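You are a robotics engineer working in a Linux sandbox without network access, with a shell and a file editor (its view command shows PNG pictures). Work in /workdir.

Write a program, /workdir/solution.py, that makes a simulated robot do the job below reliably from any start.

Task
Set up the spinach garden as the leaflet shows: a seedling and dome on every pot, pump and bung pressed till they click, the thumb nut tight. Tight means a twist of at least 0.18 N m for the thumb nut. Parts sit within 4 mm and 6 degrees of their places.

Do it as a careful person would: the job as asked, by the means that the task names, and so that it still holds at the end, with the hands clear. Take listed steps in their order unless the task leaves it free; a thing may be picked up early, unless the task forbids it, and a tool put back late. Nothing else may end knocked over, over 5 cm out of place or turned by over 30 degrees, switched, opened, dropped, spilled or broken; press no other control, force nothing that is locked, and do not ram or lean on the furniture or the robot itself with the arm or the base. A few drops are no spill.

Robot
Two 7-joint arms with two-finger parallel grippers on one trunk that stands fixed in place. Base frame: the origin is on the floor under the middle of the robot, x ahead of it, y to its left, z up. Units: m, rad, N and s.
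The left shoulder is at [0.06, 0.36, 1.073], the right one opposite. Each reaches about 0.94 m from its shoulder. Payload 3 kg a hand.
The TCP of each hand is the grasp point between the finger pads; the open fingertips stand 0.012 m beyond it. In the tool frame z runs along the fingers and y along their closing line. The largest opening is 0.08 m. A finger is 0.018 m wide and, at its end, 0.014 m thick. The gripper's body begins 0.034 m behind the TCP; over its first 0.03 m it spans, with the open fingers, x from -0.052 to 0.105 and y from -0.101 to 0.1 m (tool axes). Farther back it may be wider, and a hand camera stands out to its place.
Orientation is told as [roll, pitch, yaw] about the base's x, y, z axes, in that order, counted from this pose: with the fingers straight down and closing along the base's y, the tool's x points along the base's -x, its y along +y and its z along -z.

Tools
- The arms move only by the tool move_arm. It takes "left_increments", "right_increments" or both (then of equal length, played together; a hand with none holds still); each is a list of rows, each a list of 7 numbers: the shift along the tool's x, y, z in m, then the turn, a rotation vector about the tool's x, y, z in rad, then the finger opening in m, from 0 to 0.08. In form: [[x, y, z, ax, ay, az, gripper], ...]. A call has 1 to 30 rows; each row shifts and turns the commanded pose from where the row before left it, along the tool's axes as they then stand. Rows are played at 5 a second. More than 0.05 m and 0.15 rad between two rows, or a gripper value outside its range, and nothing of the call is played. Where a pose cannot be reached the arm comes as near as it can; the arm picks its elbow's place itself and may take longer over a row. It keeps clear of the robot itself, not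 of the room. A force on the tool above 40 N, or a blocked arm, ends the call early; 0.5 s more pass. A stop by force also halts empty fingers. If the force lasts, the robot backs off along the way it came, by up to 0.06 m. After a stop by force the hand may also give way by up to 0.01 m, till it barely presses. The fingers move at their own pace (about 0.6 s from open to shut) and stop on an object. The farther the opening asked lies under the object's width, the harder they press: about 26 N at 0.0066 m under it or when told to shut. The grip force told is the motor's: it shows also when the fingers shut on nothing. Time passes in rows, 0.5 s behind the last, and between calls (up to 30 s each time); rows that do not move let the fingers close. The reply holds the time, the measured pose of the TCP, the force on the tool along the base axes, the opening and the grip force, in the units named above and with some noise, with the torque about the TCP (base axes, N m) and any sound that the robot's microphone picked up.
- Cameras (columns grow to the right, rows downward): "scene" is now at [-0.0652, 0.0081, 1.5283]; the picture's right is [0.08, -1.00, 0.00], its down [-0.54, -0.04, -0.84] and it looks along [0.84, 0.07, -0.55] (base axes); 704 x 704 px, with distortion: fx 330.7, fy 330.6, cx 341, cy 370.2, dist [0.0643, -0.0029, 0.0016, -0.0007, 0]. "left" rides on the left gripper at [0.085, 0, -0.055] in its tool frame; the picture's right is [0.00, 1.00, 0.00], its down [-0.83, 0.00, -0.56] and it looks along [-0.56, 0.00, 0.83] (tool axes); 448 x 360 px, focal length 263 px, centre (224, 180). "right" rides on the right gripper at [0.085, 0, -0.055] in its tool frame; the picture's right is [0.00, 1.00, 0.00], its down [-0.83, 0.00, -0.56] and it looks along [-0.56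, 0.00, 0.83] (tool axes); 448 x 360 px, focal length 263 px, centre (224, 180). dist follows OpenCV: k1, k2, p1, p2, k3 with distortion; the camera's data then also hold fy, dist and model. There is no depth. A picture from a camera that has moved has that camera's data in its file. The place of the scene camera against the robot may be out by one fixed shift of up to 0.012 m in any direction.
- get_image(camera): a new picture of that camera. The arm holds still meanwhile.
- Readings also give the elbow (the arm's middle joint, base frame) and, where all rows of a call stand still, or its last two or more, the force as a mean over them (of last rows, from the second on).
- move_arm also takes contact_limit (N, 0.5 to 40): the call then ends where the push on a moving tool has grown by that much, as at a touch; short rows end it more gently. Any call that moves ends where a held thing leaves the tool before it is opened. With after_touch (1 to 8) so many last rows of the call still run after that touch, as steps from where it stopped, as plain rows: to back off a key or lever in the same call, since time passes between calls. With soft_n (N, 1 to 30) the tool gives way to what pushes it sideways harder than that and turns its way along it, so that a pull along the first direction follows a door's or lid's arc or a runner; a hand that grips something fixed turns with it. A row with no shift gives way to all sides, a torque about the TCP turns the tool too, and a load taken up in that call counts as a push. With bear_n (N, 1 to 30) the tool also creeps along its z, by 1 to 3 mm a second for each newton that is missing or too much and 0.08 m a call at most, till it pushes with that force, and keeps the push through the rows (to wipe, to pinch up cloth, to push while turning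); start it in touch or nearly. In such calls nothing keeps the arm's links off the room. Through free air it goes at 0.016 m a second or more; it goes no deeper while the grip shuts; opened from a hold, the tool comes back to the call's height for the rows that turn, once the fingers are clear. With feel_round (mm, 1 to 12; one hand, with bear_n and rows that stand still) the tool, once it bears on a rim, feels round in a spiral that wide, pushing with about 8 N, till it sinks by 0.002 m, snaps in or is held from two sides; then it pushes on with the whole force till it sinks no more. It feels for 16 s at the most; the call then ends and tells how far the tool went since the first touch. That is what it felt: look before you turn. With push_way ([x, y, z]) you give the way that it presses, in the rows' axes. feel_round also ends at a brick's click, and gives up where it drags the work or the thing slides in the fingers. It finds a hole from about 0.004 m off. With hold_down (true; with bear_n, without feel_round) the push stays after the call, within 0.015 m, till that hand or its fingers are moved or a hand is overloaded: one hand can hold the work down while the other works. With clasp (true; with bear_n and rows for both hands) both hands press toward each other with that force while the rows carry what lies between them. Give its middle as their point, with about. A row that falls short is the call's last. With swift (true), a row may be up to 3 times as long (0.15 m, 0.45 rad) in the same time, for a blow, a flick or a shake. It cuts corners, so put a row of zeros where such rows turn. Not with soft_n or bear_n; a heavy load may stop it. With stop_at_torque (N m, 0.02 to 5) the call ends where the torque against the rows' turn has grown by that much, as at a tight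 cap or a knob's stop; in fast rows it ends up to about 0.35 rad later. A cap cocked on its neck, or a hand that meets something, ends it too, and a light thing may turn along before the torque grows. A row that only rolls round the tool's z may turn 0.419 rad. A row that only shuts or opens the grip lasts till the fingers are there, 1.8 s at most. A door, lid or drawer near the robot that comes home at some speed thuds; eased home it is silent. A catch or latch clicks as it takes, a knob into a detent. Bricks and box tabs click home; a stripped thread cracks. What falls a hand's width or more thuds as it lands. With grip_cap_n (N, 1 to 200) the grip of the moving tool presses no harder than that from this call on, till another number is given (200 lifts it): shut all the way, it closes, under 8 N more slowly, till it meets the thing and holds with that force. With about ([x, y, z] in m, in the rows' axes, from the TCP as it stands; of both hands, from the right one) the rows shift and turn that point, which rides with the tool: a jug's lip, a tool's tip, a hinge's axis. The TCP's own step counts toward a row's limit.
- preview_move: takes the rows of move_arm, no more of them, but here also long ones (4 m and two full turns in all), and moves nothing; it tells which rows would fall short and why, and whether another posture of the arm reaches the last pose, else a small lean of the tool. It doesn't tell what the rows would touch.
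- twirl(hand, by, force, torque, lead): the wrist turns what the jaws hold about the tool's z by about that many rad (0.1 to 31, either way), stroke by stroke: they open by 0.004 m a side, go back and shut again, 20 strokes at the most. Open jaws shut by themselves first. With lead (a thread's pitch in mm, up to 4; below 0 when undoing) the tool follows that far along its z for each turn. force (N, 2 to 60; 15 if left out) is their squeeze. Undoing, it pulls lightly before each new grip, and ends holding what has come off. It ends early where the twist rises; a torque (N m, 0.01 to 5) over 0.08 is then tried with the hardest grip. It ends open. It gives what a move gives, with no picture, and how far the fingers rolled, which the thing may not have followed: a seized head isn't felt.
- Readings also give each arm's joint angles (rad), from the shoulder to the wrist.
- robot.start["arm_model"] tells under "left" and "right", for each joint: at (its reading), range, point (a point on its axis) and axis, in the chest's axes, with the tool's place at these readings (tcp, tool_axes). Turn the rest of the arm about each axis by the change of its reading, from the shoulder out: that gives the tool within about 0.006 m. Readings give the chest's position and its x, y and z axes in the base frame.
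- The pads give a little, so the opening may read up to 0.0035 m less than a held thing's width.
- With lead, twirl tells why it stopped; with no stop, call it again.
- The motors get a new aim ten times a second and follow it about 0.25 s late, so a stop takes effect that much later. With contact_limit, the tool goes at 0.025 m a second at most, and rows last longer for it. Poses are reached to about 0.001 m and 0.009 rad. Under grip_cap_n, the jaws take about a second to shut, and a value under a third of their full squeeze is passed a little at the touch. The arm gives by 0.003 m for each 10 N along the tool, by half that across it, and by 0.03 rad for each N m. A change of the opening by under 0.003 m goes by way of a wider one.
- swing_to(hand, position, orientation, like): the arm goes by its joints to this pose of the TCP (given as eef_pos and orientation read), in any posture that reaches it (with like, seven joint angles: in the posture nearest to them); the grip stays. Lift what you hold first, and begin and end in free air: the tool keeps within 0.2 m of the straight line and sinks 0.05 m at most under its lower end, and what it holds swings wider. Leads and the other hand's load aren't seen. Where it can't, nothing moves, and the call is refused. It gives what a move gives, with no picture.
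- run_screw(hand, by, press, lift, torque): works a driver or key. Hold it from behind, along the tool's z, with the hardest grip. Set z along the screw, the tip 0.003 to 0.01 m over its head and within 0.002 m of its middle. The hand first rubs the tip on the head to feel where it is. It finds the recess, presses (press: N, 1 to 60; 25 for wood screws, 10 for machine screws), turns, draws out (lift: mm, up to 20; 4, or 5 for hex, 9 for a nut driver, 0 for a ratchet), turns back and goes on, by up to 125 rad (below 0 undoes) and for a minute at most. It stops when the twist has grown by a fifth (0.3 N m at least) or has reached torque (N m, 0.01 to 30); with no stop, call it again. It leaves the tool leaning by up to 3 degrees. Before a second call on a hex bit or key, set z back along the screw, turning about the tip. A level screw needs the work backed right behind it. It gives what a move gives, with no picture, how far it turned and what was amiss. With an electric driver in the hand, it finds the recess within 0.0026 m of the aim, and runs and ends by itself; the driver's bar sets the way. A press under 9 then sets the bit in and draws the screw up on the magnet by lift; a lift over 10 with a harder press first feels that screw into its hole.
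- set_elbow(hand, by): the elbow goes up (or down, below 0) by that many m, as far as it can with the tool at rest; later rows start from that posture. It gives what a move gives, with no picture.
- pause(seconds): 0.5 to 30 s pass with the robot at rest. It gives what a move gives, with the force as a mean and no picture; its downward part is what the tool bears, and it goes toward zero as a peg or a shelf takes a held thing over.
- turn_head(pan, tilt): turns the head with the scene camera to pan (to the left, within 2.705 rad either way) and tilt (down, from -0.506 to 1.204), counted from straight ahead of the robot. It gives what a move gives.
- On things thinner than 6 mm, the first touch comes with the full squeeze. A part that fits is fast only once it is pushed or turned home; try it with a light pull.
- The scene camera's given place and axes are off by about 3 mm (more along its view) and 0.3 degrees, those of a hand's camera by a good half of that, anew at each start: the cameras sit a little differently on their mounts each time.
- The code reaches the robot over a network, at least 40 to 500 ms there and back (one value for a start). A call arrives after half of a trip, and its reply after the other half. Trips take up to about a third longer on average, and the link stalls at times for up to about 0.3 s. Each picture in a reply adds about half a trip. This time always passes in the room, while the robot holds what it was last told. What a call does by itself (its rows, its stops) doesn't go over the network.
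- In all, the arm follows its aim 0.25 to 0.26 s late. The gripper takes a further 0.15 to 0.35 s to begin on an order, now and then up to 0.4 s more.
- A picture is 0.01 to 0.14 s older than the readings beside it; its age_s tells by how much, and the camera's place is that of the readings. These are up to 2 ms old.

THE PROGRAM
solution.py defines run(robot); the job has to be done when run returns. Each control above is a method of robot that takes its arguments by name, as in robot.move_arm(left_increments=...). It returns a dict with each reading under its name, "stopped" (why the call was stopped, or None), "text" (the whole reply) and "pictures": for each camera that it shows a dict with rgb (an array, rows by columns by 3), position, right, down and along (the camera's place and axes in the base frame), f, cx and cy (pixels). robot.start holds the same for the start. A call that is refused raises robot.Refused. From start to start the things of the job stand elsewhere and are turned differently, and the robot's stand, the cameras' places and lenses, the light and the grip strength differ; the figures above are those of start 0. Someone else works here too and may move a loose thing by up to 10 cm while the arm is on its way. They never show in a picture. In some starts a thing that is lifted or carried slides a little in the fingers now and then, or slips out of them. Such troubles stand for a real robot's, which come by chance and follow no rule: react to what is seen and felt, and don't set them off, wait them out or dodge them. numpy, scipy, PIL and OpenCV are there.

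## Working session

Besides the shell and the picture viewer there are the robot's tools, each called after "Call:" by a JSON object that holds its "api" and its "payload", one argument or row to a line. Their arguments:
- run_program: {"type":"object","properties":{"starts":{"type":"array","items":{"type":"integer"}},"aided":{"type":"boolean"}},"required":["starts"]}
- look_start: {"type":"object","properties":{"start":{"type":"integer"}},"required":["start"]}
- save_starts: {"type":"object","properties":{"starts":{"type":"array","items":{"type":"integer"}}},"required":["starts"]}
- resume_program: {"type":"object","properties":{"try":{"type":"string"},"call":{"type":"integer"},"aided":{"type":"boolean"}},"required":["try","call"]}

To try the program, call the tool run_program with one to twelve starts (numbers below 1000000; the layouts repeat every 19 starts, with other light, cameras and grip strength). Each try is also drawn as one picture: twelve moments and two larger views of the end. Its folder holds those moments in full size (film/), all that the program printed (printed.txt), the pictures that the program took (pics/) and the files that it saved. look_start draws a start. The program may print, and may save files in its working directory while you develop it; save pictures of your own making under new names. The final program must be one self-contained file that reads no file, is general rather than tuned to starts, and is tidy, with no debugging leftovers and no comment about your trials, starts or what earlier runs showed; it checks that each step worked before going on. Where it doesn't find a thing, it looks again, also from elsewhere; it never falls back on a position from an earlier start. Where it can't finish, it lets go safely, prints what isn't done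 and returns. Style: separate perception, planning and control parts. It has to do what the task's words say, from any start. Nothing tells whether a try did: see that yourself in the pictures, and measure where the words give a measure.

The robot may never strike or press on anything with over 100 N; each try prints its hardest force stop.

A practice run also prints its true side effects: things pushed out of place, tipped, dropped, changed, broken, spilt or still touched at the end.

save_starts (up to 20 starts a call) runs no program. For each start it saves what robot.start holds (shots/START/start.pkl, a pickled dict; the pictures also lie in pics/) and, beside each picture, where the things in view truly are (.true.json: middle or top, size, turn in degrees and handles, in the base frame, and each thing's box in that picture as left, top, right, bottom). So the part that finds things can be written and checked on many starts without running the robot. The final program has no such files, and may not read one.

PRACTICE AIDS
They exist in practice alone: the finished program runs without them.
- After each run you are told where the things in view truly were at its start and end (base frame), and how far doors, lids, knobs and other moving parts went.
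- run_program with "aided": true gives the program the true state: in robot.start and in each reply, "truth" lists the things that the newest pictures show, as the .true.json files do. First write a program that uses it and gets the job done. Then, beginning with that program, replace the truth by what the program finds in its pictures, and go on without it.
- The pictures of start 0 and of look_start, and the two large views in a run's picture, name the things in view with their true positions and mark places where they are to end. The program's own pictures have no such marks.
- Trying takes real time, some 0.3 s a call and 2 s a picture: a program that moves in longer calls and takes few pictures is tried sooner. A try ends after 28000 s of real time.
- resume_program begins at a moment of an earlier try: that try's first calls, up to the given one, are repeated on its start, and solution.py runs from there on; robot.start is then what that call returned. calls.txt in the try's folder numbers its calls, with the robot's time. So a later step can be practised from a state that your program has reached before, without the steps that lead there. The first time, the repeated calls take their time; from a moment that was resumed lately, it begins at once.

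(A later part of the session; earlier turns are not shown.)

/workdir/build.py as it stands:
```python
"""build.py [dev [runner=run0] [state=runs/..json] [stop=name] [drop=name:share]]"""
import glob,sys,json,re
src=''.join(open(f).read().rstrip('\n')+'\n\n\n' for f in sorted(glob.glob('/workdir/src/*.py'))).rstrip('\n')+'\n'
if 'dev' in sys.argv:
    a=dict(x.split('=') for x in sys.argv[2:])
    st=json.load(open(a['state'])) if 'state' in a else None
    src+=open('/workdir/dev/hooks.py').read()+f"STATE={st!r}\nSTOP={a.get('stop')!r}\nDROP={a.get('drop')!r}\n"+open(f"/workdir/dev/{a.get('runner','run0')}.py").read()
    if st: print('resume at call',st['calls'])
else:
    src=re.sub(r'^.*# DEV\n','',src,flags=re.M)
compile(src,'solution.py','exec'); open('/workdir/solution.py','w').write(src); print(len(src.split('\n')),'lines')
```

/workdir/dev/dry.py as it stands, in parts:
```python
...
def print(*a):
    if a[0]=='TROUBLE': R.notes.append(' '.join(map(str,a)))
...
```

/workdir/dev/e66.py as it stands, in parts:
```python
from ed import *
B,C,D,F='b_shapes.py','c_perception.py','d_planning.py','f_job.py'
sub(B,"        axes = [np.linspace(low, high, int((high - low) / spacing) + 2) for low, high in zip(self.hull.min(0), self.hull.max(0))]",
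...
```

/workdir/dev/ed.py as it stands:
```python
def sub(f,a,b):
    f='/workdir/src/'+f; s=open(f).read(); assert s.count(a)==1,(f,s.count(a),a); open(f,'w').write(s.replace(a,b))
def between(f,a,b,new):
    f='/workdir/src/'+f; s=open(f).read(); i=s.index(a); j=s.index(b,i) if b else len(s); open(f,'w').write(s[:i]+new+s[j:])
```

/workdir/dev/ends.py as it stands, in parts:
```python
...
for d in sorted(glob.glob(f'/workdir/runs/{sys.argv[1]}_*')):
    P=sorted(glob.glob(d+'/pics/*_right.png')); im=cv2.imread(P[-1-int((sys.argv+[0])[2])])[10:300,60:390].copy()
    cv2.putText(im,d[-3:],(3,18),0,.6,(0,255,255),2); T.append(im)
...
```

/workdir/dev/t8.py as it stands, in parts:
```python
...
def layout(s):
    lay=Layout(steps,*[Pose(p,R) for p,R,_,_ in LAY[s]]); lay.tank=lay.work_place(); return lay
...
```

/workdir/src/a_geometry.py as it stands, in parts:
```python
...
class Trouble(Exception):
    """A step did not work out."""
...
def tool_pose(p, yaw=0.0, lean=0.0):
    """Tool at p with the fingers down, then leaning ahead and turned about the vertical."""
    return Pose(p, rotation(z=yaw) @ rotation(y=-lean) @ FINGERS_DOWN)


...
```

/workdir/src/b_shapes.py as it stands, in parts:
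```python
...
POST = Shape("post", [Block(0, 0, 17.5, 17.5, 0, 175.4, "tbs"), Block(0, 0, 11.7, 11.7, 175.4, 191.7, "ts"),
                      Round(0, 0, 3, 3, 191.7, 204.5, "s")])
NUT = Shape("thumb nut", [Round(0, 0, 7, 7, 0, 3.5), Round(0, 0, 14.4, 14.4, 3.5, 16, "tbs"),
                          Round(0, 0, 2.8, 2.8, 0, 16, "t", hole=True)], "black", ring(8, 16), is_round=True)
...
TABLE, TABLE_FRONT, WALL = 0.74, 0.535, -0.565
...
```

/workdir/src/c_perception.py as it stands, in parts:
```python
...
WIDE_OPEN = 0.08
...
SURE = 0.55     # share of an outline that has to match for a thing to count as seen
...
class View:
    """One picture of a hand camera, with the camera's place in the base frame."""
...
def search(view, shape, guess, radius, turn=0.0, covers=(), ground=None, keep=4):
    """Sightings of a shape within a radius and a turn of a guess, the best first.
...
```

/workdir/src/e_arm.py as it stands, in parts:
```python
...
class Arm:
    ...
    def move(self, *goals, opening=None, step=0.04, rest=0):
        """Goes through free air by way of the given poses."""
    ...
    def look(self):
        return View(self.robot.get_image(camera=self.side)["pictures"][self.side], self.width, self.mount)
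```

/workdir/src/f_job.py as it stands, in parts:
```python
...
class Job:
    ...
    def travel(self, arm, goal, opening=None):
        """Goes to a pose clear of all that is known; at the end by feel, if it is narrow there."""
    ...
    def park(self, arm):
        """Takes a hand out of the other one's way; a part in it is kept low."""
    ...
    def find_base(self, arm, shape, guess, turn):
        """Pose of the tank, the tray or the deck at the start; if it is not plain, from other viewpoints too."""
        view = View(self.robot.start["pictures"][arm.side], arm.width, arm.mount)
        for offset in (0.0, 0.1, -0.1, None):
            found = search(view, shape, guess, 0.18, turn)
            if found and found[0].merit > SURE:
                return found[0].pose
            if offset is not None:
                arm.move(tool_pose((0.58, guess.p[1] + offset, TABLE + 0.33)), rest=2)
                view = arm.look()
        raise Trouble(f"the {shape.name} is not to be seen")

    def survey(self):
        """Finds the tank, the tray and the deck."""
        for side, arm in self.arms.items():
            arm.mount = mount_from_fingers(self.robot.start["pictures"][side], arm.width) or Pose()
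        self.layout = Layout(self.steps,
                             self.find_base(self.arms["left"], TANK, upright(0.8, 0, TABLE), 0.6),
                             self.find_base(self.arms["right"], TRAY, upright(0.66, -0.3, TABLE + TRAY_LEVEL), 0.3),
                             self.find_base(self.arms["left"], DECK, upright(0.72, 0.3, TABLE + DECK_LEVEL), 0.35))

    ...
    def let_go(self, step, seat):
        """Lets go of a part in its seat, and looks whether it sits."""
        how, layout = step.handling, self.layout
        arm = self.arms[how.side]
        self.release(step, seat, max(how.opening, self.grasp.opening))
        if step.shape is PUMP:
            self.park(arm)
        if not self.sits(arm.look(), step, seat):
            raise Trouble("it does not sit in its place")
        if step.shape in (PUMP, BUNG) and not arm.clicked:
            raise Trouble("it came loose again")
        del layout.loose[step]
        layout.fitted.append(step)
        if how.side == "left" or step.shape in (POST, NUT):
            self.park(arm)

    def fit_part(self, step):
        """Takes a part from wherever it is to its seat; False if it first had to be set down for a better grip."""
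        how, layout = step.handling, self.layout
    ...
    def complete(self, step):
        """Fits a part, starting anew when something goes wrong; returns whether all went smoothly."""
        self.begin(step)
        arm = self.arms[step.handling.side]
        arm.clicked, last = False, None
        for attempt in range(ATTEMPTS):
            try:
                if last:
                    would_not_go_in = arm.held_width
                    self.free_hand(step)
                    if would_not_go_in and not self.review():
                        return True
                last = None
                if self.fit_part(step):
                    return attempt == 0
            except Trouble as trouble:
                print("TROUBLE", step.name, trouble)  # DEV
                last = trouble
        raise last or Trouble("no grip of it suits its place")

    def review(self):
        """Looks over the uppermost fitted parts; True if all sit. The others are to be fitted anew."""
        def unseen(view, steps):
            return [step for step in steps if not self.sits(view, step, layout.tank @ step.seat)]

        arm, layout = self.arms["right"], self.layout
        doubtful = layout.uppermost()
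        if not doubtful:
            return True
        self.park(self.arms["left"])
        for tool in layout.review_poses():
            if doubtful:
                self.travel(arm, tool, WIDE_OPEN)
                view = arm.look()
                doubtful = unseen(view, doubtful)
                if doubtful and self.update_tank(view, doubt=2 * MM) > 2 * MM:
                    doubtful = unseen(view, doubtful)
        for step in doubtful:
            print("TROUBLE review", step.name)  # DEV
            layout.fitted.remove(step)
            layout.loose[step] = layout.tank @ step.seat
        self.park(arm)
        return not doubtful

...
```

```bash
cd /workdir; cp keep/final_049.py solution.py; awk '/^== lamp/{p=1} /^== thumb/{p=0} p' runs/050_start152/printed.txt | grep -v "look v\|rest " | cut -c1-175 | awk 'NR<32 || !/^ *#/' | head -100
```

```text
== lamp (after call 298)
-- hover #298 [-0.08 -0.15  0.  ] z 16 w 32.1 part [818.6 330.3 748. ] y-4.5 t0.0 [False, 0, 0]
  #299 t488.0 l 18  p[865.5, 326.8, 826.0] o[0.002, -0.154, -0.082] F[0.02, -0.07, -0.33] M[0.0, 0.04, 0.0] w79.8/0.0 ey0.34 q[0.1, 0.9, -0.1] 
    fit lamp: [818.8 329.8 748. ] y-4.5 t0.0 d[ 0.2 -0.5 -0. ] m0.94 v0.64
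  #301 t489.6 l 2  p[865.6, 326.8, 788.1] o[0.003, -0.154, -0.082] F[0.5, 0.0, 0.3] M[-0.01, 0.02, 0.01] w45.9/0.0 ey0.34 q[0.1, 0.8, -0.1] 
  #302 t491.4 l 6 {'contact_limit': 3.0} p[864.9, 326.1, 764.4] o[0.003, -0.154, -0.082] F[0.3, 0.3, -1.0] M[0.0, 0.01, -0.01] w45.9/0.0 ey0.34 q[0.1, 0.8, -0.1] 
  #303 t493.1 l 1 {'grip_cap_n': 200} p[865.0, 326.1, 764.6] o[0.002, -0.154, -0.082] F[-0.22, 0.1, -0.04] M[0.23, 0.12, 0.15] w32.0/26.7 ey0.34 q[0.1, 0.8, -0.1] 
    fit lamp: [818.8 329.4 748.5] y-4.6 t0.0 d[ 0.  -0.1  0.4] m0.70 v0.37
  #305 t494.2 l 2  p[864.8, 326.2, 778.7] o[0.003, -0.154, -0.082] F[-0.3, -0.3, 0.0] M[0.0, -0.07, -0.01] w32.0/26.5 ey0.34 q[0.1, 0.8, -0.1] 
  #307 t499.5 l 21  p[705.4, 17.5, 1004.0] o[-0.002, -0.154, -0.035] F[0.04, 0.09, -1.3] M[0.01, -0.07, 0.02] w32.0/27.1 ey0.24 q[-0.0, 1.0, 0.5] 
    fit tank with its deck: [639.9  19.2 740. ] y-1.5 t0.0 d[ 0.2 -0.7 -0. ] m0.86 v0.54
    search r7 0.1s tank with its deck: [639.9  19.2 740. ] y-1.5 t0.0 d[ 0.2 -0.7 -0. ] m0.86 v0.54
  #310 t500.8 l 1  p[704.5, 17.2, 988.0] o[-0.002, -0.156, -0.026] F[-0.3, 0.1, -0.6] M[0.02, -0.05, 0.02] w32.0/26.9 ey0.24 q[-0.0, 0.9, 0.5] 
  #311 t503.6 l 24 {'contact_limit': 3.0} p[704.6, 17.4, 974.9] o[-0.002, -0.156, -0.026] F[-0.9, -1.0, -0.1] M[-0.01, -0.07, -0.03] w32.0/26.8 ey0.24 q[-0.0, 0.9, 0.5] ["stop
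gap lamp 16.9
missed [-0.4 -0.8] [0. 0.]
  #312 t504.4 l 1  p[704.7, 18.7, 986.1] o[-0.002, -0.154, -0.026] F[0.2, -1.0, -1.3] M[-0.01, -0.04, 0.03] w32.0/27.3 ey0.24 q[-0.0, 0.9, 0.5] 
  #314 t505.4 l 1  p[704.7, 18.6, 986.4] o[-0.002, -0.154, -0.026] F[0.2, -1.0, -1.4] M[-0.01, -0.02, -0.03] w32.0/27.2 ey0.24 q[-0.0, 0.9, 0.5] 
  #315 t508.0 l 23 {'contact_limit': 3.0} p[705.5, 19.5, 975.0] o[-0.002, -0.156, -0.026] F[-0.6, 0.7, 0.7] M[0.0, -0.08, 0.03] w32.0/27.3 ey0.24 q[-0.0, 0.9, 0.5] ["stopped i
gap lamp 17.0
missed [0.5 1.3] [0.4 0.8]
  #316 t509.0 l 1  p[705.2, 19.6, 986.0] o[-0.002, -0.154, -0.026] F[-0.2, 0.1, -1.6] M[0.0, -0.04, 0.0] w32.0/26.8 ey0.24 q[-0.0, 0.9, 0.5] 
  #318 t509.9 l 1  p[706.5, 17.5, 986.3] o[-0.002, -0.154, -0.026] F[-0.3, 0.2, 0.2] M[0.02, -0.03, -0.02] w32.0/27.3 ey0.24 q[-0.0, 0.9, 0.5] 
  #319 t512.5 l 23 {'contact_limit': 3.0} p[706.8, 17.3, 975.1] o[-0.002, -0.156, -0.026] F[0.2, 0.2, 0.8] M[0.01, -0.06, 0.01] w32.0/26.5 ey0.23 q[-0.0, 0.9, 0.5] ["stopped i
gap lamp 17.1
missed [ 1.8 -0.9] [ 1.2 -0.8]
  #320 t513.2 l 1  p[705.5, 17.8, 986.8] o[-0.002, -0.154, -0.026] F[-0.7, -0.4, -0.7] M[0.04, -0.05, -0.03] w32.0/26.2 ey0.24 q[-0.0, 0.9, 0.5] 
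  #322 t514.2 l 1  p[704.0, 18.7, 986.5] o[-0.002, -0.154, -0.026] F[-1.0, 0.3, -1.6] M[0.02, -0.02, -0.01] w32.0/26.5 ey0.24 q[-0.0, 0.9, 0.5] 
  #323 t516.7 l 23 {'contact_limit': 3.0} p[704.1, 18.6, 975.2] o[-0.002, -0.156, -0.026] F[0.6, -0.6, 0.5] M[0.0, -0.09, -0.01] w32.0/27.0 ey0.24 q[-0.0, 0.9, 0.5] ["stopped 
gap lamp 17.2
missed [-0.9  0.4] [-1.2  0.8]
gap lamp 17.1
missed [1.3 0.6] [1.6 0.4]
gap lamp 16.9
missed [-1.2  2. ] [-1.6  2. ]
gap lamp 17.1
missed [ 0.4 -1.8] [ 0.  -2.4]
gap lamp 17.0
missed [-2.4 -1.3] [-2.4 -1.2]
gap lamp 17.2
missed [-2.4  0.5] [-2.8  0.8]
gap lamp 17.0
missed [-1.3 -2.6] [-1.2 -2.8]
gap lamp 17.0
missed [1.7 2.4] [2.  2.4]
gap lamp 17.0
missed [3.3 1.1] [3.2 0.8]
gap lamp 17.0
missed [ 2.3 -3.1] [ 2.  -2.8]
gap lamp 16.9
missed [-0.1  3.5] [0.  3.6]
TROUBLE lamp it does not go in
-- set_down #366
== review (after call 370)
    fit level stick: [605.5  95.8 763.5] y-1.6 t0.0 d[ 1.6 -0.2  0. ] m0.96 v0.54
seen level stick [ 1.6 -0.2  0. ] 0.0 0.96 0.54
    fit bung: [600.3 -54.7 806.2] y-1.6 t0.0 d[ 0.8 -0.7  0. ] m0.99 v1.00
seen bung [ 0.8 -0.7  0. ] 0.0 0.99 1.0
    fit dome: [662.8 103.8 816.9] y-1.6 t0.0 d[ 0.7  0.5 -0. ] m0.86 v0.90
seen dome 1 [ 0.7  0.5 -0. ] 0.0 0.86 0.9
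    fit dome: [660.7  46.7 816.9] y-1.6 t0.0 d[ 0.2 -0.6 -0. ] m0.82 v0.90
seen dome 2 [ 0.2 -0.6 -0. ] 0.0 0.82 0.9
    fit dome: [659.2  -8.3 816.9] y-1.6 t0.0 d[ 0.4  0.4 -0. ] m0.85 v0.90
seen dome 3 [ 0.4  0.4 -0. ] 0.0 0.85 0.9
    fit dome: [655.3 -64.2 816.9] y-1.6 t0.0 d[-1.9  0.4  0. ] m0.63 v0.90
seen dome 4 [-1.9  0.4  0. ] 0.0 0.63 0.9
    fit post: [725.2  16.7 766. ] y-2.4 t0.0 d[-1.5 -0.7  0. ] m0.95 v0.80
seen post [-1.5 -0.7  0. ] 0.0 0.95 0.8
-- hover #378 [-0.08 -0.15  0.  ] z 16 w 32.1 part [818.6 330.3 748. ] y-4.5 t0.0 [False, 0, 0]
    fit lamp: [819.5 329.6 748. ] y-4.4 t0.0 d[ 0.9 -0.8 -0. ] m0.97 v0.64
    fit lamp: [819.7 329.1 747.9] y-4.8 t0.9 d[ 0.1  0.2 -0.5] m0.82 v0.37
    fit tank with its deck: [639.9  19.2 740. ] y-1.5 t0.0 d[ 0.2 -0.7  0. ] m0.88 v0.54
    search r7 0.1s tank with its deck: [639.9  19.2 740. ] y-1.5 t0.0 d[ 0.2 -0.7  0. ] m0.88 v0.54
gap lamp -0.3
    fit lamp: [657.6  19.1 935.5] y-1.2 t4.8 d[ 0.4 -0.4 -4.2] m0.92 v0.57
seen lamp [-1.1 -0.3 -5.9] 4.8 0.92 0.57
== review (after call 395)
    fit level stick: [605.6  95.7 763.5] y-1.6 t0.0 d[ 1.7 -0.3  0. ] m0.96 v0.54
seen level stick [ 1.7 -0.3  0. ] 0.0 0.96 0.54
    fit bung: [600.4 -54.6 806.2] y-1.6 t0.0 d[ 0.8 -0.7  0. ] m0.99 v1.00
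seen bung [ 0.8 -0.7  0. ] 0.0 0.99 1.0
    fit dome: [663.  103.9 816.9] y-1.6 t0.0 d[0.9 0.6 0. ] m0.95 v0.90
seen dome 1 [0.9 0.6 0. ] 0.0 0.95 0.9
    fit dome: [660.8  46.7 816.9] y-1.6 t0.0 d[ 0.4 -0.7  0. ] m0.83 v0.90
seen dome 2 [ 0.4 -0.7  0. ] 0.0 0.83 0.9
    fit dome: [659.3  -8.2 816.9] y-1.6 t0.0 d[ 0.4  0.4 -0. ] m0.85 v0.90
seen dome 3 [ 0.4  0.4 -0. ] 0.0 0.85 0.9
    fit dome: [658.5 -65.6 816.9] y-1.6 t0.0 d[ 1.2 -1.  -0. ] m0.88 v0.90
seen dome 4 [ 1.2 -1.  -0. ] 0.0 0.88 0.9
    fit post: [726.7  16.9 766. ] y-1.8 t0.0 d[ 0.  -0.5  0. ] m0.69 v0.27
seen post [ 0.  -0.5  0. ] 0.0 0.69 0.27
    fit lamp: [659.1  19.1 936.2] y-1.5 t4.0 d[ 2.  -0.4 -3.5] m0.91 v0.97
seen lamp [ 0.5 -0.3 -5.2] 4.0 0.91 0.97
```

```bash
cd /workdir; awk 'NR>255{printf "%s:%.1f%s ", $1,$2-l,substr($4,1,1)} {l=$2}' runs/049_start152/calls.txt; echo; echo; awk 'NR>255{printf "%s:%.1f%s ", $1,$2-l,substr($4,1,1)} {l=$2}' runs/049_start157/calls.txt
```

```text
256:0.1g 257:4.4m 258:0.1g 259:0.9m 260:2.1m 261:2.0m 262:0.1g 263:1.0m 264:0.1g 265:4.4m 266:0.1g 267:1.5m 268:4.1m 269:1.0m 270:1.2m 271:0.1g 272:2.3m 273:1.6m 274:2.0m 275:0.0g 276:2.5m 277:1.6m 278:2.0m 279:2.7m 280:1.7m 281:3.0m 282:0.1g 283:0.9m 284:3.3m 285:1.2m 286:0.1g 287:1.8m 288:0.1g 289:4.5m 290:0.1g 291:1.3m 292:6.9m 293:1.2m 294:1.4m 295:0.1g 296:2.3m 297:1.6m 298:2.0m 299:4.4m 300:0.1g 301:1.5m 302:1.8m 303:1.5m 304:0.1g 305:1.0m 306:0.1g 307:5.3m 308:0.1g 309:0.1g 310:1.1m 311:5.2m 312:1.4m 313:1.2m 314:0.1g 315:4.6m 316:2.8m 317:1.6m 318:2.9m 319:0.1g 320:1.4m 321:1.5m 322:1.7m 323:0.1g 324:1.2m 325:0.0g 326:5.3m 327:0.1g 328:1.0m 329:3.2m 330:2.8m 331:1.0m 332:2.8m 333:1.2m 334:1.7m 335:6.5m 336:2.2m 337:2.8m 338:1.2m 339:1.2m 340:5.7m 341:1.5m 342:2.8m 343:1.2m 344:1.7m 345:5.8m 346:1.2m 347:2.7m 348:1.2m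 349:1.7m 350:5.8m 351:1.2m 352:2.7m 353:1.2m 354:1.2m 355:5.8m 356:1.2m 357:2.8m 358:1.1m 359:1.9m 360:5.8m 361:1.2m 362:2.8m 363:1.2m 364:1.6m 365:5.8m 366:1.2m 367:2.8m 368:1.2m 369:1.7m 370:5.8m 371:1.1m 372:2.8m 373:1.2m 374:1.2m 375:5.8m 376:0.9m 377:2.8m 378:1.2m 379:1.7m 380:5.8m 381:1.2m 382:2.7m 383:1.2m 384:1.7m 385:3.4m 386:1.4m 387:1.4m 388:1.4m 389:1.4m 390:1.4m 391:1.3m 392:1.4m 393:1.0m 394:1.4m 395:1.4m 396:1.0m 397:1.6m 398:0.0g 399:1.5m 400:0.1g 401:1.4m 402:0.3g 403:1.3m 404:0.1g 405:1.2m 406:1.2m 407:0.1g 408:2.3m 409:1.6m 410:1.6m 411:1.2m 412:2.1m 413:1.6m 414:2.0m 415:0.1g 416:2.5m 417:1.6m 418:2.0m 

256:1.2m 257:0.1g 258:4.4m 259:0.1g 260:0.8m 261:2.2m 262:1.8m 263:0.0g 264:1.1m 265:0.1g 266:4.3m 267:0.1g 268:1.5m 269:3.9m 270:1.2m 271:1.2m 272:0.0g 273:2.3m 274:1.6m 275:1.9m 276:0.1g 277:2.6m 278:1.6m 279:2.0m 280:2.7m 281:1.6m 282:3.1m 283:0.1g 284:1.0m 285:3.2m 286:0.8m 287:1.1m 288:0.1g 289:1.9m 290:0.1g 291:4.5m 292:1.1s 293:0.1g 294:1.2m 295:6.9m 296:1.2m 297:1.4m 298:0.1g 299:3.0m 300:1.5m 301:2.8m 302:4.4m 303:0.0g 304:1.1m 305:1.8m 306:0.7m 307:1.7m 308:0.1g 309:1.0m 310:0.1g 311:5.5m 312:0.1g 313:0.1g 314:1.0m 315:4.7m 316:0.9m 317:1.2m 318:0.1g 319:4.7m 320:2.5m 321:1.6m 322:3.0m 323:0.1g 324:1.3m 325:1.6m 326:1.8m 327:0.1g 328:1.1m 329:0.1g 330:5.0m 331:0.0g 332:1.1m 333:3.1m 334:2.9m 335:1.5m 336:2.7m 337:1.2m 338:1.7m 339:5.8m 340:1.2m 341:2.8m 342:1.1m 343:1.7m 344:5.8m 345:1.2m 346:2.8m 347:1.2m 348:1.9m 349:5.7m 350:1.2m 351:2.8m 352:1.2m 353:1.6m 354:6.6m 355:2.2m 356:2.8m 357:1.2m 358:1.7m 359:6.5m 360:1.8m 361:2.7m 362:1.2m 363:1.8m 364:5.9m 365:1.5m 366:2.8m 367:1.2m 368:1.6m 369:5.8m 370:1.4m 371:2.8m 372:1.2m 373:1.2m 374:5.7m 375:1.2m 376:2.8m 377:1.2m 378:1.7m 379:5.7m 380:1.2m 381:2.8m 382:1.2m 383:1.7m 384:5.8m 385:1.0m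 386:2.7m 387:1.2m 388:1.7m 389:3.4m 390:1.4m 391:1.4m 392:1.3m 393:1.4m 394:1.4m 395:1.4m 396:1.4m 397:1.4m 398:1.4m 399:0.9m 400:1.4m 401:1.0m 402:1.6m 403:0.1g 404:1.4m 405:0.1g 406:1.4m 407:0.1g 408:1.0m 409:1.2m 410:0.0g 411:2.3m 412:1.5m 413:1.6m 414:1.2m 415:2.2m 416:1.6m 417:2.0m 418:0.0g 419:2.5m 420:1.5m 421:2.0m 
```

```bash
cd /workdir; awk 'NR<=255{printf "%s:%.1f%s ", $1,$2-l,substr($4,1,1)} {l=$2}' runs/049_start152/calls.txt | sed 's/[0-9]*:0\.[0-9]g/g/g'; echo; ls runs/049_start152/pics | grep png | tr '\n' ' ' | sed 's/_right.png/r/g; s/_left.png/l/g'
```

```text
1:7.5m 2:1.6m 3:2.0m 4:3.7m g 6:1.2m 7:2.0m 8:4.6m 9:0.8m 10:1.1m 11:2.1m g 13:4.3m 14:2.6m 15:1.6m 16:3.0m g 18:0.8m 19:1.8m 20:1.2m g 22:1.0m g 24:5.8m g 26:1.7m 27:4.2m 28:1.0m 29:1.2m 30:2.8m 31:1.6m 32:2.0m g 34:2.1m 35:1.7m 36:2.6m g 38:1.5m 39:2.0m 40:1.0m g 42:1.0m g 44:4.1m g g 47:1.1m 48:4.6m 49:1.2m 50:1.2m g 52:3.1m 53:1.6m 54:1.9m 55:2.8m 56:1.6m 57:2.8m g 59:1.0m 60:1.6m 61:1.1m g 63:1.1m g 65:4.9m g 67:1.3m 68:6.5m 69:1.3m 70:1.2m 71:1.2m g 73:4.9m g 75:1.1m 76:1.5m 77:0.8m 78:1.7m g 80:1.0m g 82:4.9m g 84:1.3m 85:2.7m 86:3.8m 87:1.0m 88:1.0m g 90:2.2m 91:1.6m 92:2.2m g 94:0.9m 95:1.4m 96:1.7m g 98:1.1m g 100:4.0m g 102:1.3m 103:5.7m 104:0.9m 105:1.2m g 107:4.2m g 109:1.0m 110:1.6m 111:1.7m g 113:1.1m g 115:3.9m g 117:1.4m 118:5.8m 119:1.4m 120:1.0m g 122:4.2m g 124:1.0m 125:1.4m 126:1.1m g 128:1.1m g 130:4.1m g 132:1.2m 133:5.5m 134:1.2m 135:1.0m g 137:4.4m g 139:1.2m 140:1.5m 141:1.9m g 143:1.0m g 145:4.4m g 147:1.4m 148:5.6m 149:1.6m 150:1.1m g 152:2.8m g 154:1.0m 155:2.4m 156:1.7m g 158:1.1m g 160:4.3m g 162:1.3m 163:6.2m 164:1.2m 165:1.2m g 167:4.2m g 169:0.9m 170:2.4m 171:1.8m g 173:1.0m g 175:4.6m g 177:1.0m 178:5.8m 179:1.2m 180:1.2m g 182:4.2m g 184:0.9m 185:2.4m 186:1.8m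 g 188:1.0m g 190:4.0m g 192:1.3m 193:6.2m 194:1.1m 195:1.2m g 197:4.4m g 199:0.9m 200:2.4m 201:2.0m g 203:1.0m g 205:4.0m g 207:1.3m 208:5.9m 209:1.2m 210:1.2m g 212:3.3m g 214:0.9m 215:2.2m 216:2.3m g 218:1.1m g 220:4.3m g 222:1.6m 223:4.3m 224:1.1m 225:1.2m g 227:4.2m g 229:0.9m 230:2.2m 231:2.0m g 233:1.0m g 235:4.6m g 237:1.1m 238:4.2m 239:1.2m 240:1.2m g 242:4.4m g 244:0.9m 245:2.2m 246:2.1m g 248:1.2m g 250:4.5m g 252:1.6m 253:4.5m 254:1.1m 255:1.2m 
000l 000r 000_scene.png 007l 015l 022r 026r 029r 032r 042r 047l 052l 054l 057l 058r 064l 073r 078r 080r 083r 090r 093r 098r 100r 103r 110r 115r 119r 121r 124r 130r 132r 136r 139r 141r 147r 149r 153r 156r 158r 164r 166r 170r 173r 175r 181r 183r 187r 189r 192r 197r 200r 204r 206r 208r 214r 216r 220r 222r 225r 230r 232r 237r 239r 241r 246r 249r 253r 255r 257r 263r 265r 269r 271r 273r 279r 281r 285r 287r 289r 295r 297r 301r 303r 305r 311r 315r 322r 327r 329r 331r 336r 342l 346l 348l 350l 351r 356l 362r 366r 368r 370r 446r 448r 450r 452r 455r 464r 
```

```bash
cd /workdir; for f in runs/04[0-8]*/printed.txt runs/050*/printed.txt; do awk -v f=$f '/^== /{st=$2" "$3} /^ *#[0-9]+ t/{ if(match($0,/F\[[^]]*\]/)){s=substr($0,RSTART+2,RLENGTH-3); split(s,a,", "); m=sqrt(a[1]^2+a[2]^2+a[3]^2); if(m>12) print f, st, substr($0,1,150)}}' $f; done | cut -c6-215 | head -30
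```

```text
(no output)
```

```bash
cd /workdir/dev; cp -r ../src ../src_old9; cat > e67.py <<'E'
from ed import *
F='f_job.py'
between(F,"        view = View(self.robot.start[\"pictures\"][arm.side], arm.width, arm.mount)","    def survey",
'''        view = View(self.robot.start["pictures"][arm.side], arm.width, arm.mount)
        for offset, wider in ((None, 1), (0.0, 1), (0.1, 1.6), (-0.1, 1.6)):
            if offset is not None:
                arm.move(tool_pose((0.58, guess.p[1] + offset, TABLE + 0.33)), rest=2)
                view = arm.look()
            found = search(view, shape, guess, 0.18 * wider, turn * wider)
            if found and found[0].merit > SURE:
                return found[0].pose
        raise Trouble(f"the {shape.name} is not to be seen")

''')
sub(F,'''        del layout.loose[step]
        layout.fitted.append(step)
        if how.side == "left" or step.shape in (POST, NUT):
            self.park(arm)
''','''        if how.side == "left" or step.shape in (POST, NUT):
            self.park(arm)
        del layout.loose[step]
        layout.fitted.append(step)
''')
sub(F,'''            if doubtful:
                self.travel(arm, tool, WIDE_OPEN)
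                view = arm.look()
''','''            if not doubtful:
                break
            with contextlib.suppress(Trouble):
                self.travel(arm, tool, WIDE_OPEN)
                view = arm.look()
''')
sub(F,"            except Trouble as trouble:\n                print(\"TROUBLE\"","            except (Trouble, self.robot.Refused) as trouble:\n                print(\"TROUBLE\"")
E
python3 e67.py; diff ../src_old9/f_job.py ../src/f_job.py; (timeout 200 python3 dry.py 2-3 1 > ../tmp/d1.txt 2>&1 & timeout 200 python3 dry.py 16-17 1 move > ../tmp/d2.txt 2>&1; wait); cat ../tmp/d1.txt ../tmp/d2.txt
```

```text
75,78c75
<         for offset in (0.0, 0.1, -0.1, None):
<             found = search(view, shape, guess, 0.18, turn)
<             if found and found[0].merit > SURE:
<                 return found[0].pose
---
>         for offset, wider in ((None, 1), (0.0, 1), (0.1, 1.6), (-0.1, 1.6)):
81a79,81
>             found = search(view, shape, guess, 0.18 * wider, turn * wider)
>             if found and found[0].merit > SURE:
>                 return found[0].pose
448,449d447
<         del layout.loose[step]
<         layout.fitted.append(step)
451a450,451
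>         del layout.loose[step]
>         layout.fitted.append(step)
515c515
<             except Trouble as trouble:
---
>             except (Trouble, self.robot.Refused) as trouble:
531c531,533
<             if doubtful:
---
>             if not doubtful:
>                 break
>             with contextlib.suppress(Trouble):
2 0 226 53s 
3 0 226 50s 
16 0 267 65s 
17 0 273 50s 
```

```bash
cd /workdir; python3 build.py dev "drop=pump:r,seedling 4:r,dome 4:r,thumb nut:r" && python3 -c "import runpy;runpy.run_path('solution.py')"
```

```text
2166 lines
```

Call:
{"api": "run_program", "payload": {
  "starts": [208,209,210,211,212,213],
  "aided": true
}}

```text
start 208: the program ran to its end; ended at 1052 s after 596 calls; force stops 0; side effects: none; picture: runs/051_start208/film.png
truly, at the start (base frame, m): garden tank middle [0.834, 0.032, 0.778], turned -93.0 degrees; planting deck middle [0.668, 0.327, 0.77], turned -84.0 degrees; net pot middle [0.612, -0.182, 0.77], turned -88.0 degrees; spinach seedling middle [0.679, -0.18, 0.781], turned -88.0 degrees; seedling dome middle [0.747, -0.178, 0.773], turned -88.0 degrees; net pot middle [0.614, -0.25, 0.77], turned -88.0 degrees; spinach seedling middle [0.681, -0.248, 0.781], turned -88.0 degrees; seedling dome middle [0.749, -0.246, 0.773], turned -88.0 degrees; net pot middle [0.616, -0.318, 0.77], turned -88.0 degrees; spinach seedling middle [0.683, -0.316, 0.781], turned -88.0 degrees; seedling dome middle [0.751, -0.314, 0.773], turned -88.0 degrees; net pot middle [0.619, -0.386, 0.77], turned -88.0 degrees; spinach seedling middle [0.686, -0.384, 0.781], turned -88.0 degrees; seedling dome middle [0.754, -0.382, 0.773], turned -88.0 degrees; level stick middle [0.815,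 -0.175, 0.781], turned -88.0 degrees; lamp post middle [0.885, -0.275, 0.85], turned -88.0 degrees
truly, at the end (base frame, m): garden tank middle [0.663, 0.004, 0.778], turned -88.0 degrees; planting deck middle [0.648, 0.004, 0.82], turned -88.0 degrees; net pot middle [0.665, 0.088, 0.804], turned -88.0 degrees; spinach seedling middle [0.665, 0.089, 0.819], turned -88.0 degrees; seedling dome middle [0.665, 0.087, 0.842], turned -88.0 degrees; net pot middle [0.667, 0.033, 0.804], turned -88.0 degrees; spinach seedling middle [0.667, 0.034, 0.819], turned -88.0 degrees; seedling dome middle [0.667, 0.033, 0.842], turned -88.0 degrees; net pot middle [0.669, -0.023, 0.804], turned -87.0 degrees; spinach seedling middle [0.669, -0.022, 0.819], turned -88.0 degrees; seedling dome middle [0.67, -0.022, 0.842], turned -88.0 degrees; net pot middle [0.671, -0.079, 0.804], turned -88.0 degrees; spinach seedling middle [0.672, -0.077, 0.819], turned -76.0 degrees; seedling dome middle [0.671, -0.079, 0.842], turned -87.0 degrees; level stick middle [0.607, 0.078, 0.797], turned -82.0 degrees; lamp post middle [0.733, 0.006, 0.868], turned -88.0 degrees
3, 0.5] M[-0.04, 0.02, 0.02] w79.9/0.0 ey-0.31 q[0.1, 1.0, -0.9] 
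  #596 t1051.8 r 7  p[673.8, -265.9, 1030.8] o[0.002, 0.0, 1.574] F[0.02, -0.07, -0.23] M[-0.01, 0.01, -0.02] w79.9/0.1 ey-0.32 q[0.1, 1.1, -1.5] 
ALL DONE
The garden is set up.
====================================================================================================================================================================================================================================================================================================================================================================================================================================================================================================================================================================================================================================================================================================================================================================================================================================================================================================================================================================================================================================================================================================================================================================================================================================================================================================================================================================================================================================================================================================================================================================================================================================================================================================================================================================================================================================================================================================================================================================================================================================================================================================================================================================================
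pump DROPPED at 0.57 #24; seedling 4 DROPPED at 0.91 #324; dome 4 DROPPED at 0.56 #412; thumb nut DROPPED at 0.17 #498; tight 0.0 0.27 #577; ALL DONE #596

start 209: the program ran to its end; ended at 698 s after 448 calls; force stops 0; side effects: none; picture: runs/051_start209/film.png
truly, at the start (base frame, m): garden tank middle [0.835, 0.024, 0.778], turned -96.0 degrees; planting deck middle [0.667, 0.343, 0.77], turned -95.0 degrees; net pot middle [0.609, -0.168, 0.77], turned -91.0 degrees; spinach seedling middle [0.676, -0.169, 0.781], turned -91.0 degrees; seedling dome middle [0.744, -0.17, 0.773], turned -91.0 degrees; net pot middle [0.608, -0.236, 0.77], turned -91.0 degrees; spinach seedling middle [0.675, -0.237, 0.781], turned -91.0 degrees; seedling dome middle [0.743, -0.238, 0.773], turned -91.0 degrees; net pot middle [0.607, -0.304, 0.77], turned -91.0 degrees; spinach seedling middle [0.674, -0.305, 0.781], turned -91.0 degrees; seedling dome middle [0.742, -0.306, 0.773], turned -91.0 degrees; net pot middle [0.606, -0.372, 0.77], turned -91.0 degrees; spinach seedling middle [0.673, -0.373, 0.781], turned -91.0 degrees; seedling dome middle [0.741, -0.374, 0.773], turned -91.0 degrees; level stick middle [0.812, -0.171, 0.781], turned -91.0 degrees; lamp post middle [0.877, -0.274, 0.85], turned -91.0 degrees
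truly, at the end (base frame, m): garden tank middle [0.656, 0.019, 0.778], turned -91.0 degrees; planting deck middle [0.642, 0.018, 0.82], turned -91.0 degrees; net pot middle [0.664, 0.102, 0.804], turned -91.0 degrees; spinach seedling middle [0.663, 0.103, 0.819], turned -92.0 degrees; seedling dome middle [0.744, -0.17, 0.773], turned -91.0 degrees; net pot middle [0.663, 0.047, 0.804], turned -91.0 degrees; spinach seedling middle [0.663, 0.048, 0.819], turned -92.0 degrees; seedling dome middle [0.743, -0.238, 0.773], turned -91.0 degrees; net pot middle [0.662, -0.009, 0.804], turned -92.0 degrees; spinach seedling middle [0.663, -0.009, 0.819], turned -92.0 degrees; seedling dome middle [0.742, -0.306, 0.773], turned -91.0 degrees; net pot middle [0.661, -0.067, 0.804], turned -71.0 degrees; spinach seedling middle [0.616, -0.237, 0.781], turned -26.0 degrees; seedling dome middle [0.741, -0.374, 0.773], turned -91.0 degrees; level stick middle [0.606, 0.094, 0.797], turned -91.0 degrees; lamp post middle [0.877, -0.274, 0.85], turned -91.0 degrees
============================================================================================================================================================================================================================================================================================================================================================================================================================================================================================================================================================================================================================================================================================================================================================================================================================================================================================================================================================================================================================================================================================================================================================================================================================================================================================================================================================================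==========================================================================================================================================================================================================================================================================================================================================================================================================================================================================================================================================================================================================================================================================================================================================================================
pump DROPPED at 0.24 #24; seedling 3 it does not sit in its place #232; seedling 4 DROPPED at 0.38 #259; seedling 4 it does not go in #398; seedling 4 it did not touch down #405; seedling 4 it did not touch down #409; seedling 4 it did not touch down #417; seedling 4 it did not touch down #421; seedling 4 it did not touch down #427; seedling 4 it did not touch down #435; Stopped at the seedling 4: it did not touch down. #447

start 210: the program ran to its end; ended at 2647 s after 422 calls; force stops 0; side effects: none; picture: runs/051_start210/film.png
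truly, at the start (base frame, m): garden tank middle [0.828, 0.06, 0.778], turned -83.0 degrees; planting deck middle [0.673, 0.374, 0.77], turned -96.0 degrees; net pot middle [0.6, -0.19, 0.77], turned -84.0 degrees; spinach seedling middle [0.667, -0.182, 0.781], turned -84.0 degrees; seedling dome middle [0.734, -0.175, 0.773], turned -84.0 degrees; net pot middle [0.608, -0.257, 0.77], turned -84.0 degrees; spinach seedling middle [0.674, -0.25, 0.781], turned -84.0 degrees; seedling dome middle [0.742, -0.242, 0.773], turned -84.0 degrees; net pot middle [0.615, -0.325, 0.77], turned -84.0 degrees; spinach seedling middle [0.682, -0.317, 0.781], turned -84.0 degrees; seedling dome middle [0.749, -0.31, 0.773], turned -84.0 degrees; net pot middle [0.623, -0.393, 0.77], turned -84.0 degrees; spinach seedling middle [0.69, -0.385, 0.781], turned -84.0 degrees; seedling dome middle [0.757, -0.377, 0.773], turned -84.0 degrees; level stick middle [0.802, -0.167, 0.781], turned -84.0 degrees; lamp post middle [0.88, -0.261, 0.85], turned -84.0 degrees
truly, at the end (base frame, m): garden tank middle [0.658, 0.01, 0.778], turned -90.0 degrees; planting deck middle [0.673, 0.374, 0.77], turned -96.0 degrees; net pot middle [0.6, -0.19, 0.77], turned -84.0 degrees; spinach seedling middle [0.667, -0.182, 0.781], turned -84.0 degrees; seedling dome middle [0.734, -0.175, 0.773], turned -84.0 degrees; net pot middle [0.608, -0.257, 0.77], turned -84.0 degrees; spinach seedling middle [0.674, -0.25, 0.781], turned -84.0 degrees; seedling dome middle [0.742, -0.242, 0.773], turned -84.0 degrees; net pot middle [0.615, -0.325, 0.77], turned -84.0 degrees; spinach seedling middle [0.682, -0.317, 0.781], turned -84.0 degrees; seedling dome middle [0.749, -0.31, 0.773], turned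 -84.0 degrees; net pot middle [0.623, -0.393, 0.77], turned -84.0 degrees; spinach seedling middle [0.69, -0.385, 0.781], turned -84.0 degrees; seedling dome middle [0.757, -0.377, 0.773], turned -84.0 degrees; level stick middle [0.802, -0.167, 0.781], turned -84.0 degrees; lamp post middle [0.88, -0.261, 0.85], turned -84.0 degrees
===============================================================================================================================================================================================================================================================================================================================================================================================================================================================================================================================================================================================================================================================================================================================================================================================================================================================================================================================================================================================================================================================================================================================================================================================================================================================================================================================================================================================================================================================================================================================================================================================================================================================================================================================================================================================================================================================================================================================================================================================================================================================================================================================================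====================================
pump DROPPED at 0.35 #24; pump it is nowhere to be seen #61; pump it is nowhere to be seen #80; pump it is nowhere to be seen #111; pump it is nowhere to be seen #164; pump it is nowhere to be seen #209; pump it is nowhere to be seen #255; pump it is nowhere to be seen #302; pump it is nowhere to be seen #369; pump it is nowhere to be seen #415; Stopped at the pump: it is nowhere to be seen. #421

start 211: the program ran to its end; ended at 615 s after 374 calls; force stops 0; side effects: none; picture: runs/051_start211/film.png
truly, at the start (base frame, m): garden tank middle [0.815, -0.005, 0.778], turned -87.0 degrees; planting deck middle [0.666, 0.312, 0.77], turned -89.0 degrees; net pot middle [0.612, -0.189, 0.77], turned -89.0 degrees; spinach seedling middle [0.679, -0.188, 0.781], turned -89.0 degrees; seedling dome middle [0.747, -0.187, 0.773], turned -89.0 degrees; net pot middle [0.613, -0.257, 0.77], turned -89.0 degrees; spinach seedling middle [0.68, -0.256, 0.781], turned -89.0 degrees; seedling dome middle [0.748, -0.255, 0.773], turned -89.0 degrees; net pot middle [0.614, -0.325, 0.77], turned -89.0 degrees; spinach seedling middle [0.681, -0.324, 0.781], turned -89.0 degrees; seedling dome middle [0.749, -0.323, 0.773], turned -89.0 degrees; net pot middle [0.615, -0.393, 0.77], turned -89.0 degrees; spinach seedling middle [0.682, -0.392, 0.781], turned -89.0 degrees; seedling dome middle [0.75, -0.391, 0.773], turned -89.0 degrees; level stick middle [0.815, -0.186, 0.781], turned -89.0 degrees; lamp post middle [0.884, -0.287, 0.85], turned -89.0 degrees
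truly, at the end (base frame, m): garden tank middle [0.662, -0.005, 0.778], turned -89.0 degrees; planting deck middle [0.647, -0.006, 0.82], turned -89.0 degrees; net pot middle [0.667, 0.079, 0.804], turned -89.0 degrees; spinach seedling middle [0.667, 0.079, 0.819], turned -89.0 degrees; seedling dome middle [0.747, -0.187, 0.773], turned -89.0 degrees; net pot middle [0.667, 0.022, 0.804], turned -89.0 degrees; spinach seedling middle [0.668, 0.023, 0.819], turned -89.0 degrees; seedling dome middle [0.748, -0.255, 0.773], turned -89.0 degrees; net pot middle [0.668, -0.033, 0.804], turned -89.0 degrees; spinach seedling middle [0.668, -0.032, 0.819], turned -89.0 degrees; seedling dome middle [0.749, -0.323, 0.773], turned -89.0 degrees; net pot middle [0.669, -0.09, 0.804], turned -94.0 degrees; spinach seedling middle [0.622, -0.19, 0.781], turned 176.0 degrees; seedling dome middle [0.75, -0.391, 0.773], turned -89.0 degrees; level stick middle [0.609, 0.069, 0.797], turned -89.0 degrees; lamp post middle [0.884, -0.287, 0.85], turned -89.0 degrees
============================================================================================================================================================================================================================================================================================================================================================================================================================================================================================================================================================================================================================================================================================================================================================================================================================================================================================================================================================================================================================================================================================================================================================================================================================================================================================================================================================================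=================================================================================================================================================================================================================================================================================================================================================================================================================================================================================================================================================================================================================================================================================================================================================================================
pump DROPPED at 0.56 #24; seedling 4 DROPPED at 0.24 #222; seedling 4 it does not go in #326; seedling 4 it did not touch down #334; seedling 4 it did not touch down #342; seedling 4 it did not touch down #346; seedling 4 it did not touch down #352; seedling 4 it did not touch down #356; seedling 4 it did not touch down #360; seedling 4 it did not touch down #364; Stopped at the seedling 4: it did not touch down. #373

start 212: the program ran to its end; ended at 1209 s after 608 calls; force stops 0; side effects: none; picture: runs/051_start212/film.png
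truly, at the start (base frame, m): garden tank middle [0.83, 0.046, 0.778], turned -91.0 degrees; planting deck middle [0.698, 0.35, 0.77], turned -85.0 degrees; net pot middle [0.62, -0.173, 0.77], turned -90.0 degrees; spinach seedling middle [0.687, -0.173, 0.781], turned -90.0 degrees; seedling dome middle [0.755, -0.173, 0.773], turned -90.0 degrees; net pot middle [0.62, -0.241, 0.77], turned -90.0 degrees; spinach seedling middle [0.687, -0.241, 0.781], turned -90.0 degrees; seedling dome middle [0.755, -0.241, 0.773], turned -90.0 degrees; net pot middle [0.62, -0.309, 0.77], turned -90.0 degrees; spinach seedling middle [0.687, -0.309, 0.781], turned -90.0 degrees; seedling dome middle [0.755, -0.309, 0.773], turned -90.0 degrees; net pot middle [0.62, -0.377, 0.77], turned -90.0 degrees; spinach seedling middle [0.687, -0.377, 0.781], turned -90.0 degrees; seedling dome middle [0.755, -0.377, 0.773], turned -90.0 degrees; level stick middle [0.823, -0.173, 0.781], turned -90.0 degrees; lamp post middle [0.89, -0.275, 0.85], turned -90.0 degrees
truly, at the end (base frame, m): garden tank middle [0.669, 0.019, 0.778], turned -89.0 degrees; planting deck middle [0.655, 0.019, 0.82], turned -89.0 degrees; net pot middle [0.673, 0.104, 0.804], turned -89.0 degrees; spinach seedling middle [0.673, 0.104, 0.819], turned -89.0 degrees; seedling dome middle [0.673, 0.103, 0.842], turned -89.0 degrees; net pot middle [0.674, 0.048, 0.804], turned -89.0 degrees; spinach seedling middle [0.675, 0.049, 0.819], turned -89.0 degrees; seedling dome middle [0.674, 0.048, 0.842], turned -89.0 degrees; net pot middle [0.675, -0.008, 0.804], turned -89.0 degrees; spinach seedling middle [0.675, -0.007, 0.819], turned -89.0 degrees; seedling dome middle [0.676, -0.008, 0.842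], turned -89.0 degrees; net pot middle [0.677, -0.064, 0.804], turned -89.0 degrees; spinach seedling middle [0.677, -0.065, 0.819], turned -89.0 degrees; seedling dome middle [0.677, -0.064, 0.842], turned 137.0 degrees; level stick middle [0.615, 0.093, 0.797], turned -89.0 degrees; lamp post middle [0.739, 0.021, 0.868], turned -89.0 degrees
, -1.5] M[0.04, -0.01, 0.0] w80.0/0.1 ey-0.32 q[0.1, 1.0, -0.9] 
  #608 t1208.5 r 7  p[679.2, -259.1, 1030.1] o[0.002, -0.002, 1.569] F[-0.12, 0.14, -0.02] M[-0.03, 0.0, 0.01] w80.0/0.1 ey-0.33 q[0.0, 1.1, -1.4] 
ALL DONE
The garden is set up.
================================================================================================================================================================================================================================================================================================================================================================================================================================================================================================================================================================================================================================================================================================================================================================================================================================================================================================================================================================================================================================================================================================================================================================================================================================================================================================================================================================================================================================================================================================================================================================================================================================================================================================================================================================================================================================================================================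====================================================================================================================================================================================================================================================================================================
pump DROPPED at 0.47 #24; seedling 4 DROPPED at 0.48 #246; dome 4 DROPPED at 0.68 #333; thumb nut DROPPED at 0.38 #469; tight 0.0 0.23 #588; ALL DONE #608

start 213: the program ran to its end; ended at 1002 s after 557 calls; force stops 0; side effects: none; picture: runs/051_start213/film.png
truly, at the start (base frame, m): garden tank middle [0.818, 0.033, 0.778], turned -63.0 degrees; planting deck middle [0.705, 0.342, 0.77], turned -89.0 degrees; net pot middle [0.609, -0.219, 0.77], turned -90.0 degrees; spinach seedling middle [0.676, -0.219, 0.781], turned -90.0 degrees; seedling dome middle [0.744, -0.219, 0.773], turned -90.0 degrees; net pot middle [0.609, -0.287, 0.77], turned -90.0 degrees; spinach seedling middle [0.676, -0.287, 0.781], turned -90.0 degrees; seedling dome middle [0.744, -0.287, 0.773], turned -90.0 degrees; net pot middle [0.609, -0.355, 0.77], turned -90.0 degrees; spinach seedling middle [0.676, -0.355, 0.781], turned -90.0 degrees; seedling dome middle [0.744, -0.355, 0.773], turned -90.0 degrees; net pot middle [0.609, -0.423, 0.77], turned -90.0 degrees; spinach seedling middle [0.676, -0.423, 0.781], turned -90.0 degrees; seedling dome middle [0.744, -0.423, 0.773], turned -90.0 degrees; level stick middle [0.812, -0.219, 0.781], turned -90.0 degrees; lamp post middle [0.879, -0.321, 0.85], turned -90.0 degrees
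truly, at the end (base frame, m): garden tank middle [0.657, -0.03, 0.778], turned -89.0 degrees; planting deck middle [0.641, -0.03, 0.82], turned -89.0 degrees; net pot middle [0.66, 0.054, 0.804], turned -89.0 degrees; spinach seedling middle [0.66, 0.055, 0.819], turned -89.0 degrees; seedling dome middle [0.659, 0.055, 0.842], turned -89.0 degrees; net pot middle [0.661, -0.001, 0.804], turned -89.0 degrees; spinach seedling middle [0.661, -0.001, 0.819], turned -89.0 degrees; seedling dome middle [0.66, -0.001, 0.842], turned -89.0 degrees; net pot middle [0.662, -0.057, 0.804], turned -89.0 degrees; spinach seedling middle [0.662, -0.056, 0.819], turned -89.0 degrees; seedling dome middle [0.662, -0.058, 0.842], turned -89.0 degrees; net pot middle [0.662, -0.113, 0.804], turned -89.0 degrees; spinach seedling middle [0.661, -0.112, 0.819], turned 137.0 degrees; seedling dome middle [0.661, -0.113, 0.842], turned -86.0 degrees; level stick middle [0.603, 0.046, 0.797], turned -90.0 degrees; lamp post middle [0.728, -0.029, 0.868], turned -89.0 degrees
============================================================================================================================================================================================================================================================================================================================================================================================================================================================================================================================================================================================================================================================================================================================================================================================================================================================================================================================================================================================================================================================================================================================================================================================================================================================================================================================================================================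===============================================================================================================================================================================================================================================================================================================================================================================================================================================================================================================================================================================
pump DROPPED at 0.67 #24; seedling 4 DROPPED at 0.72 #228; dome 4 DROPPED at 0.97 #346; thumb nut DROPPED at 0.85 #457; thumb nut the fingers did not close on it #472; thumb nut the fingers did not close on it #501; thumb nut the fingers did not close on it #508; thumb nut the fingers did not close on it #515; thumb nut the fingers did not close on it #522; thumb nut the fingers did not close on it #529; thumb nut the fingers did not close on it #536; thumb nut the fingers did not close on it #543; thumb nut the fingers did not close on it #550; Stopped at the thumb nut: the fingers did not close on it. #556
```

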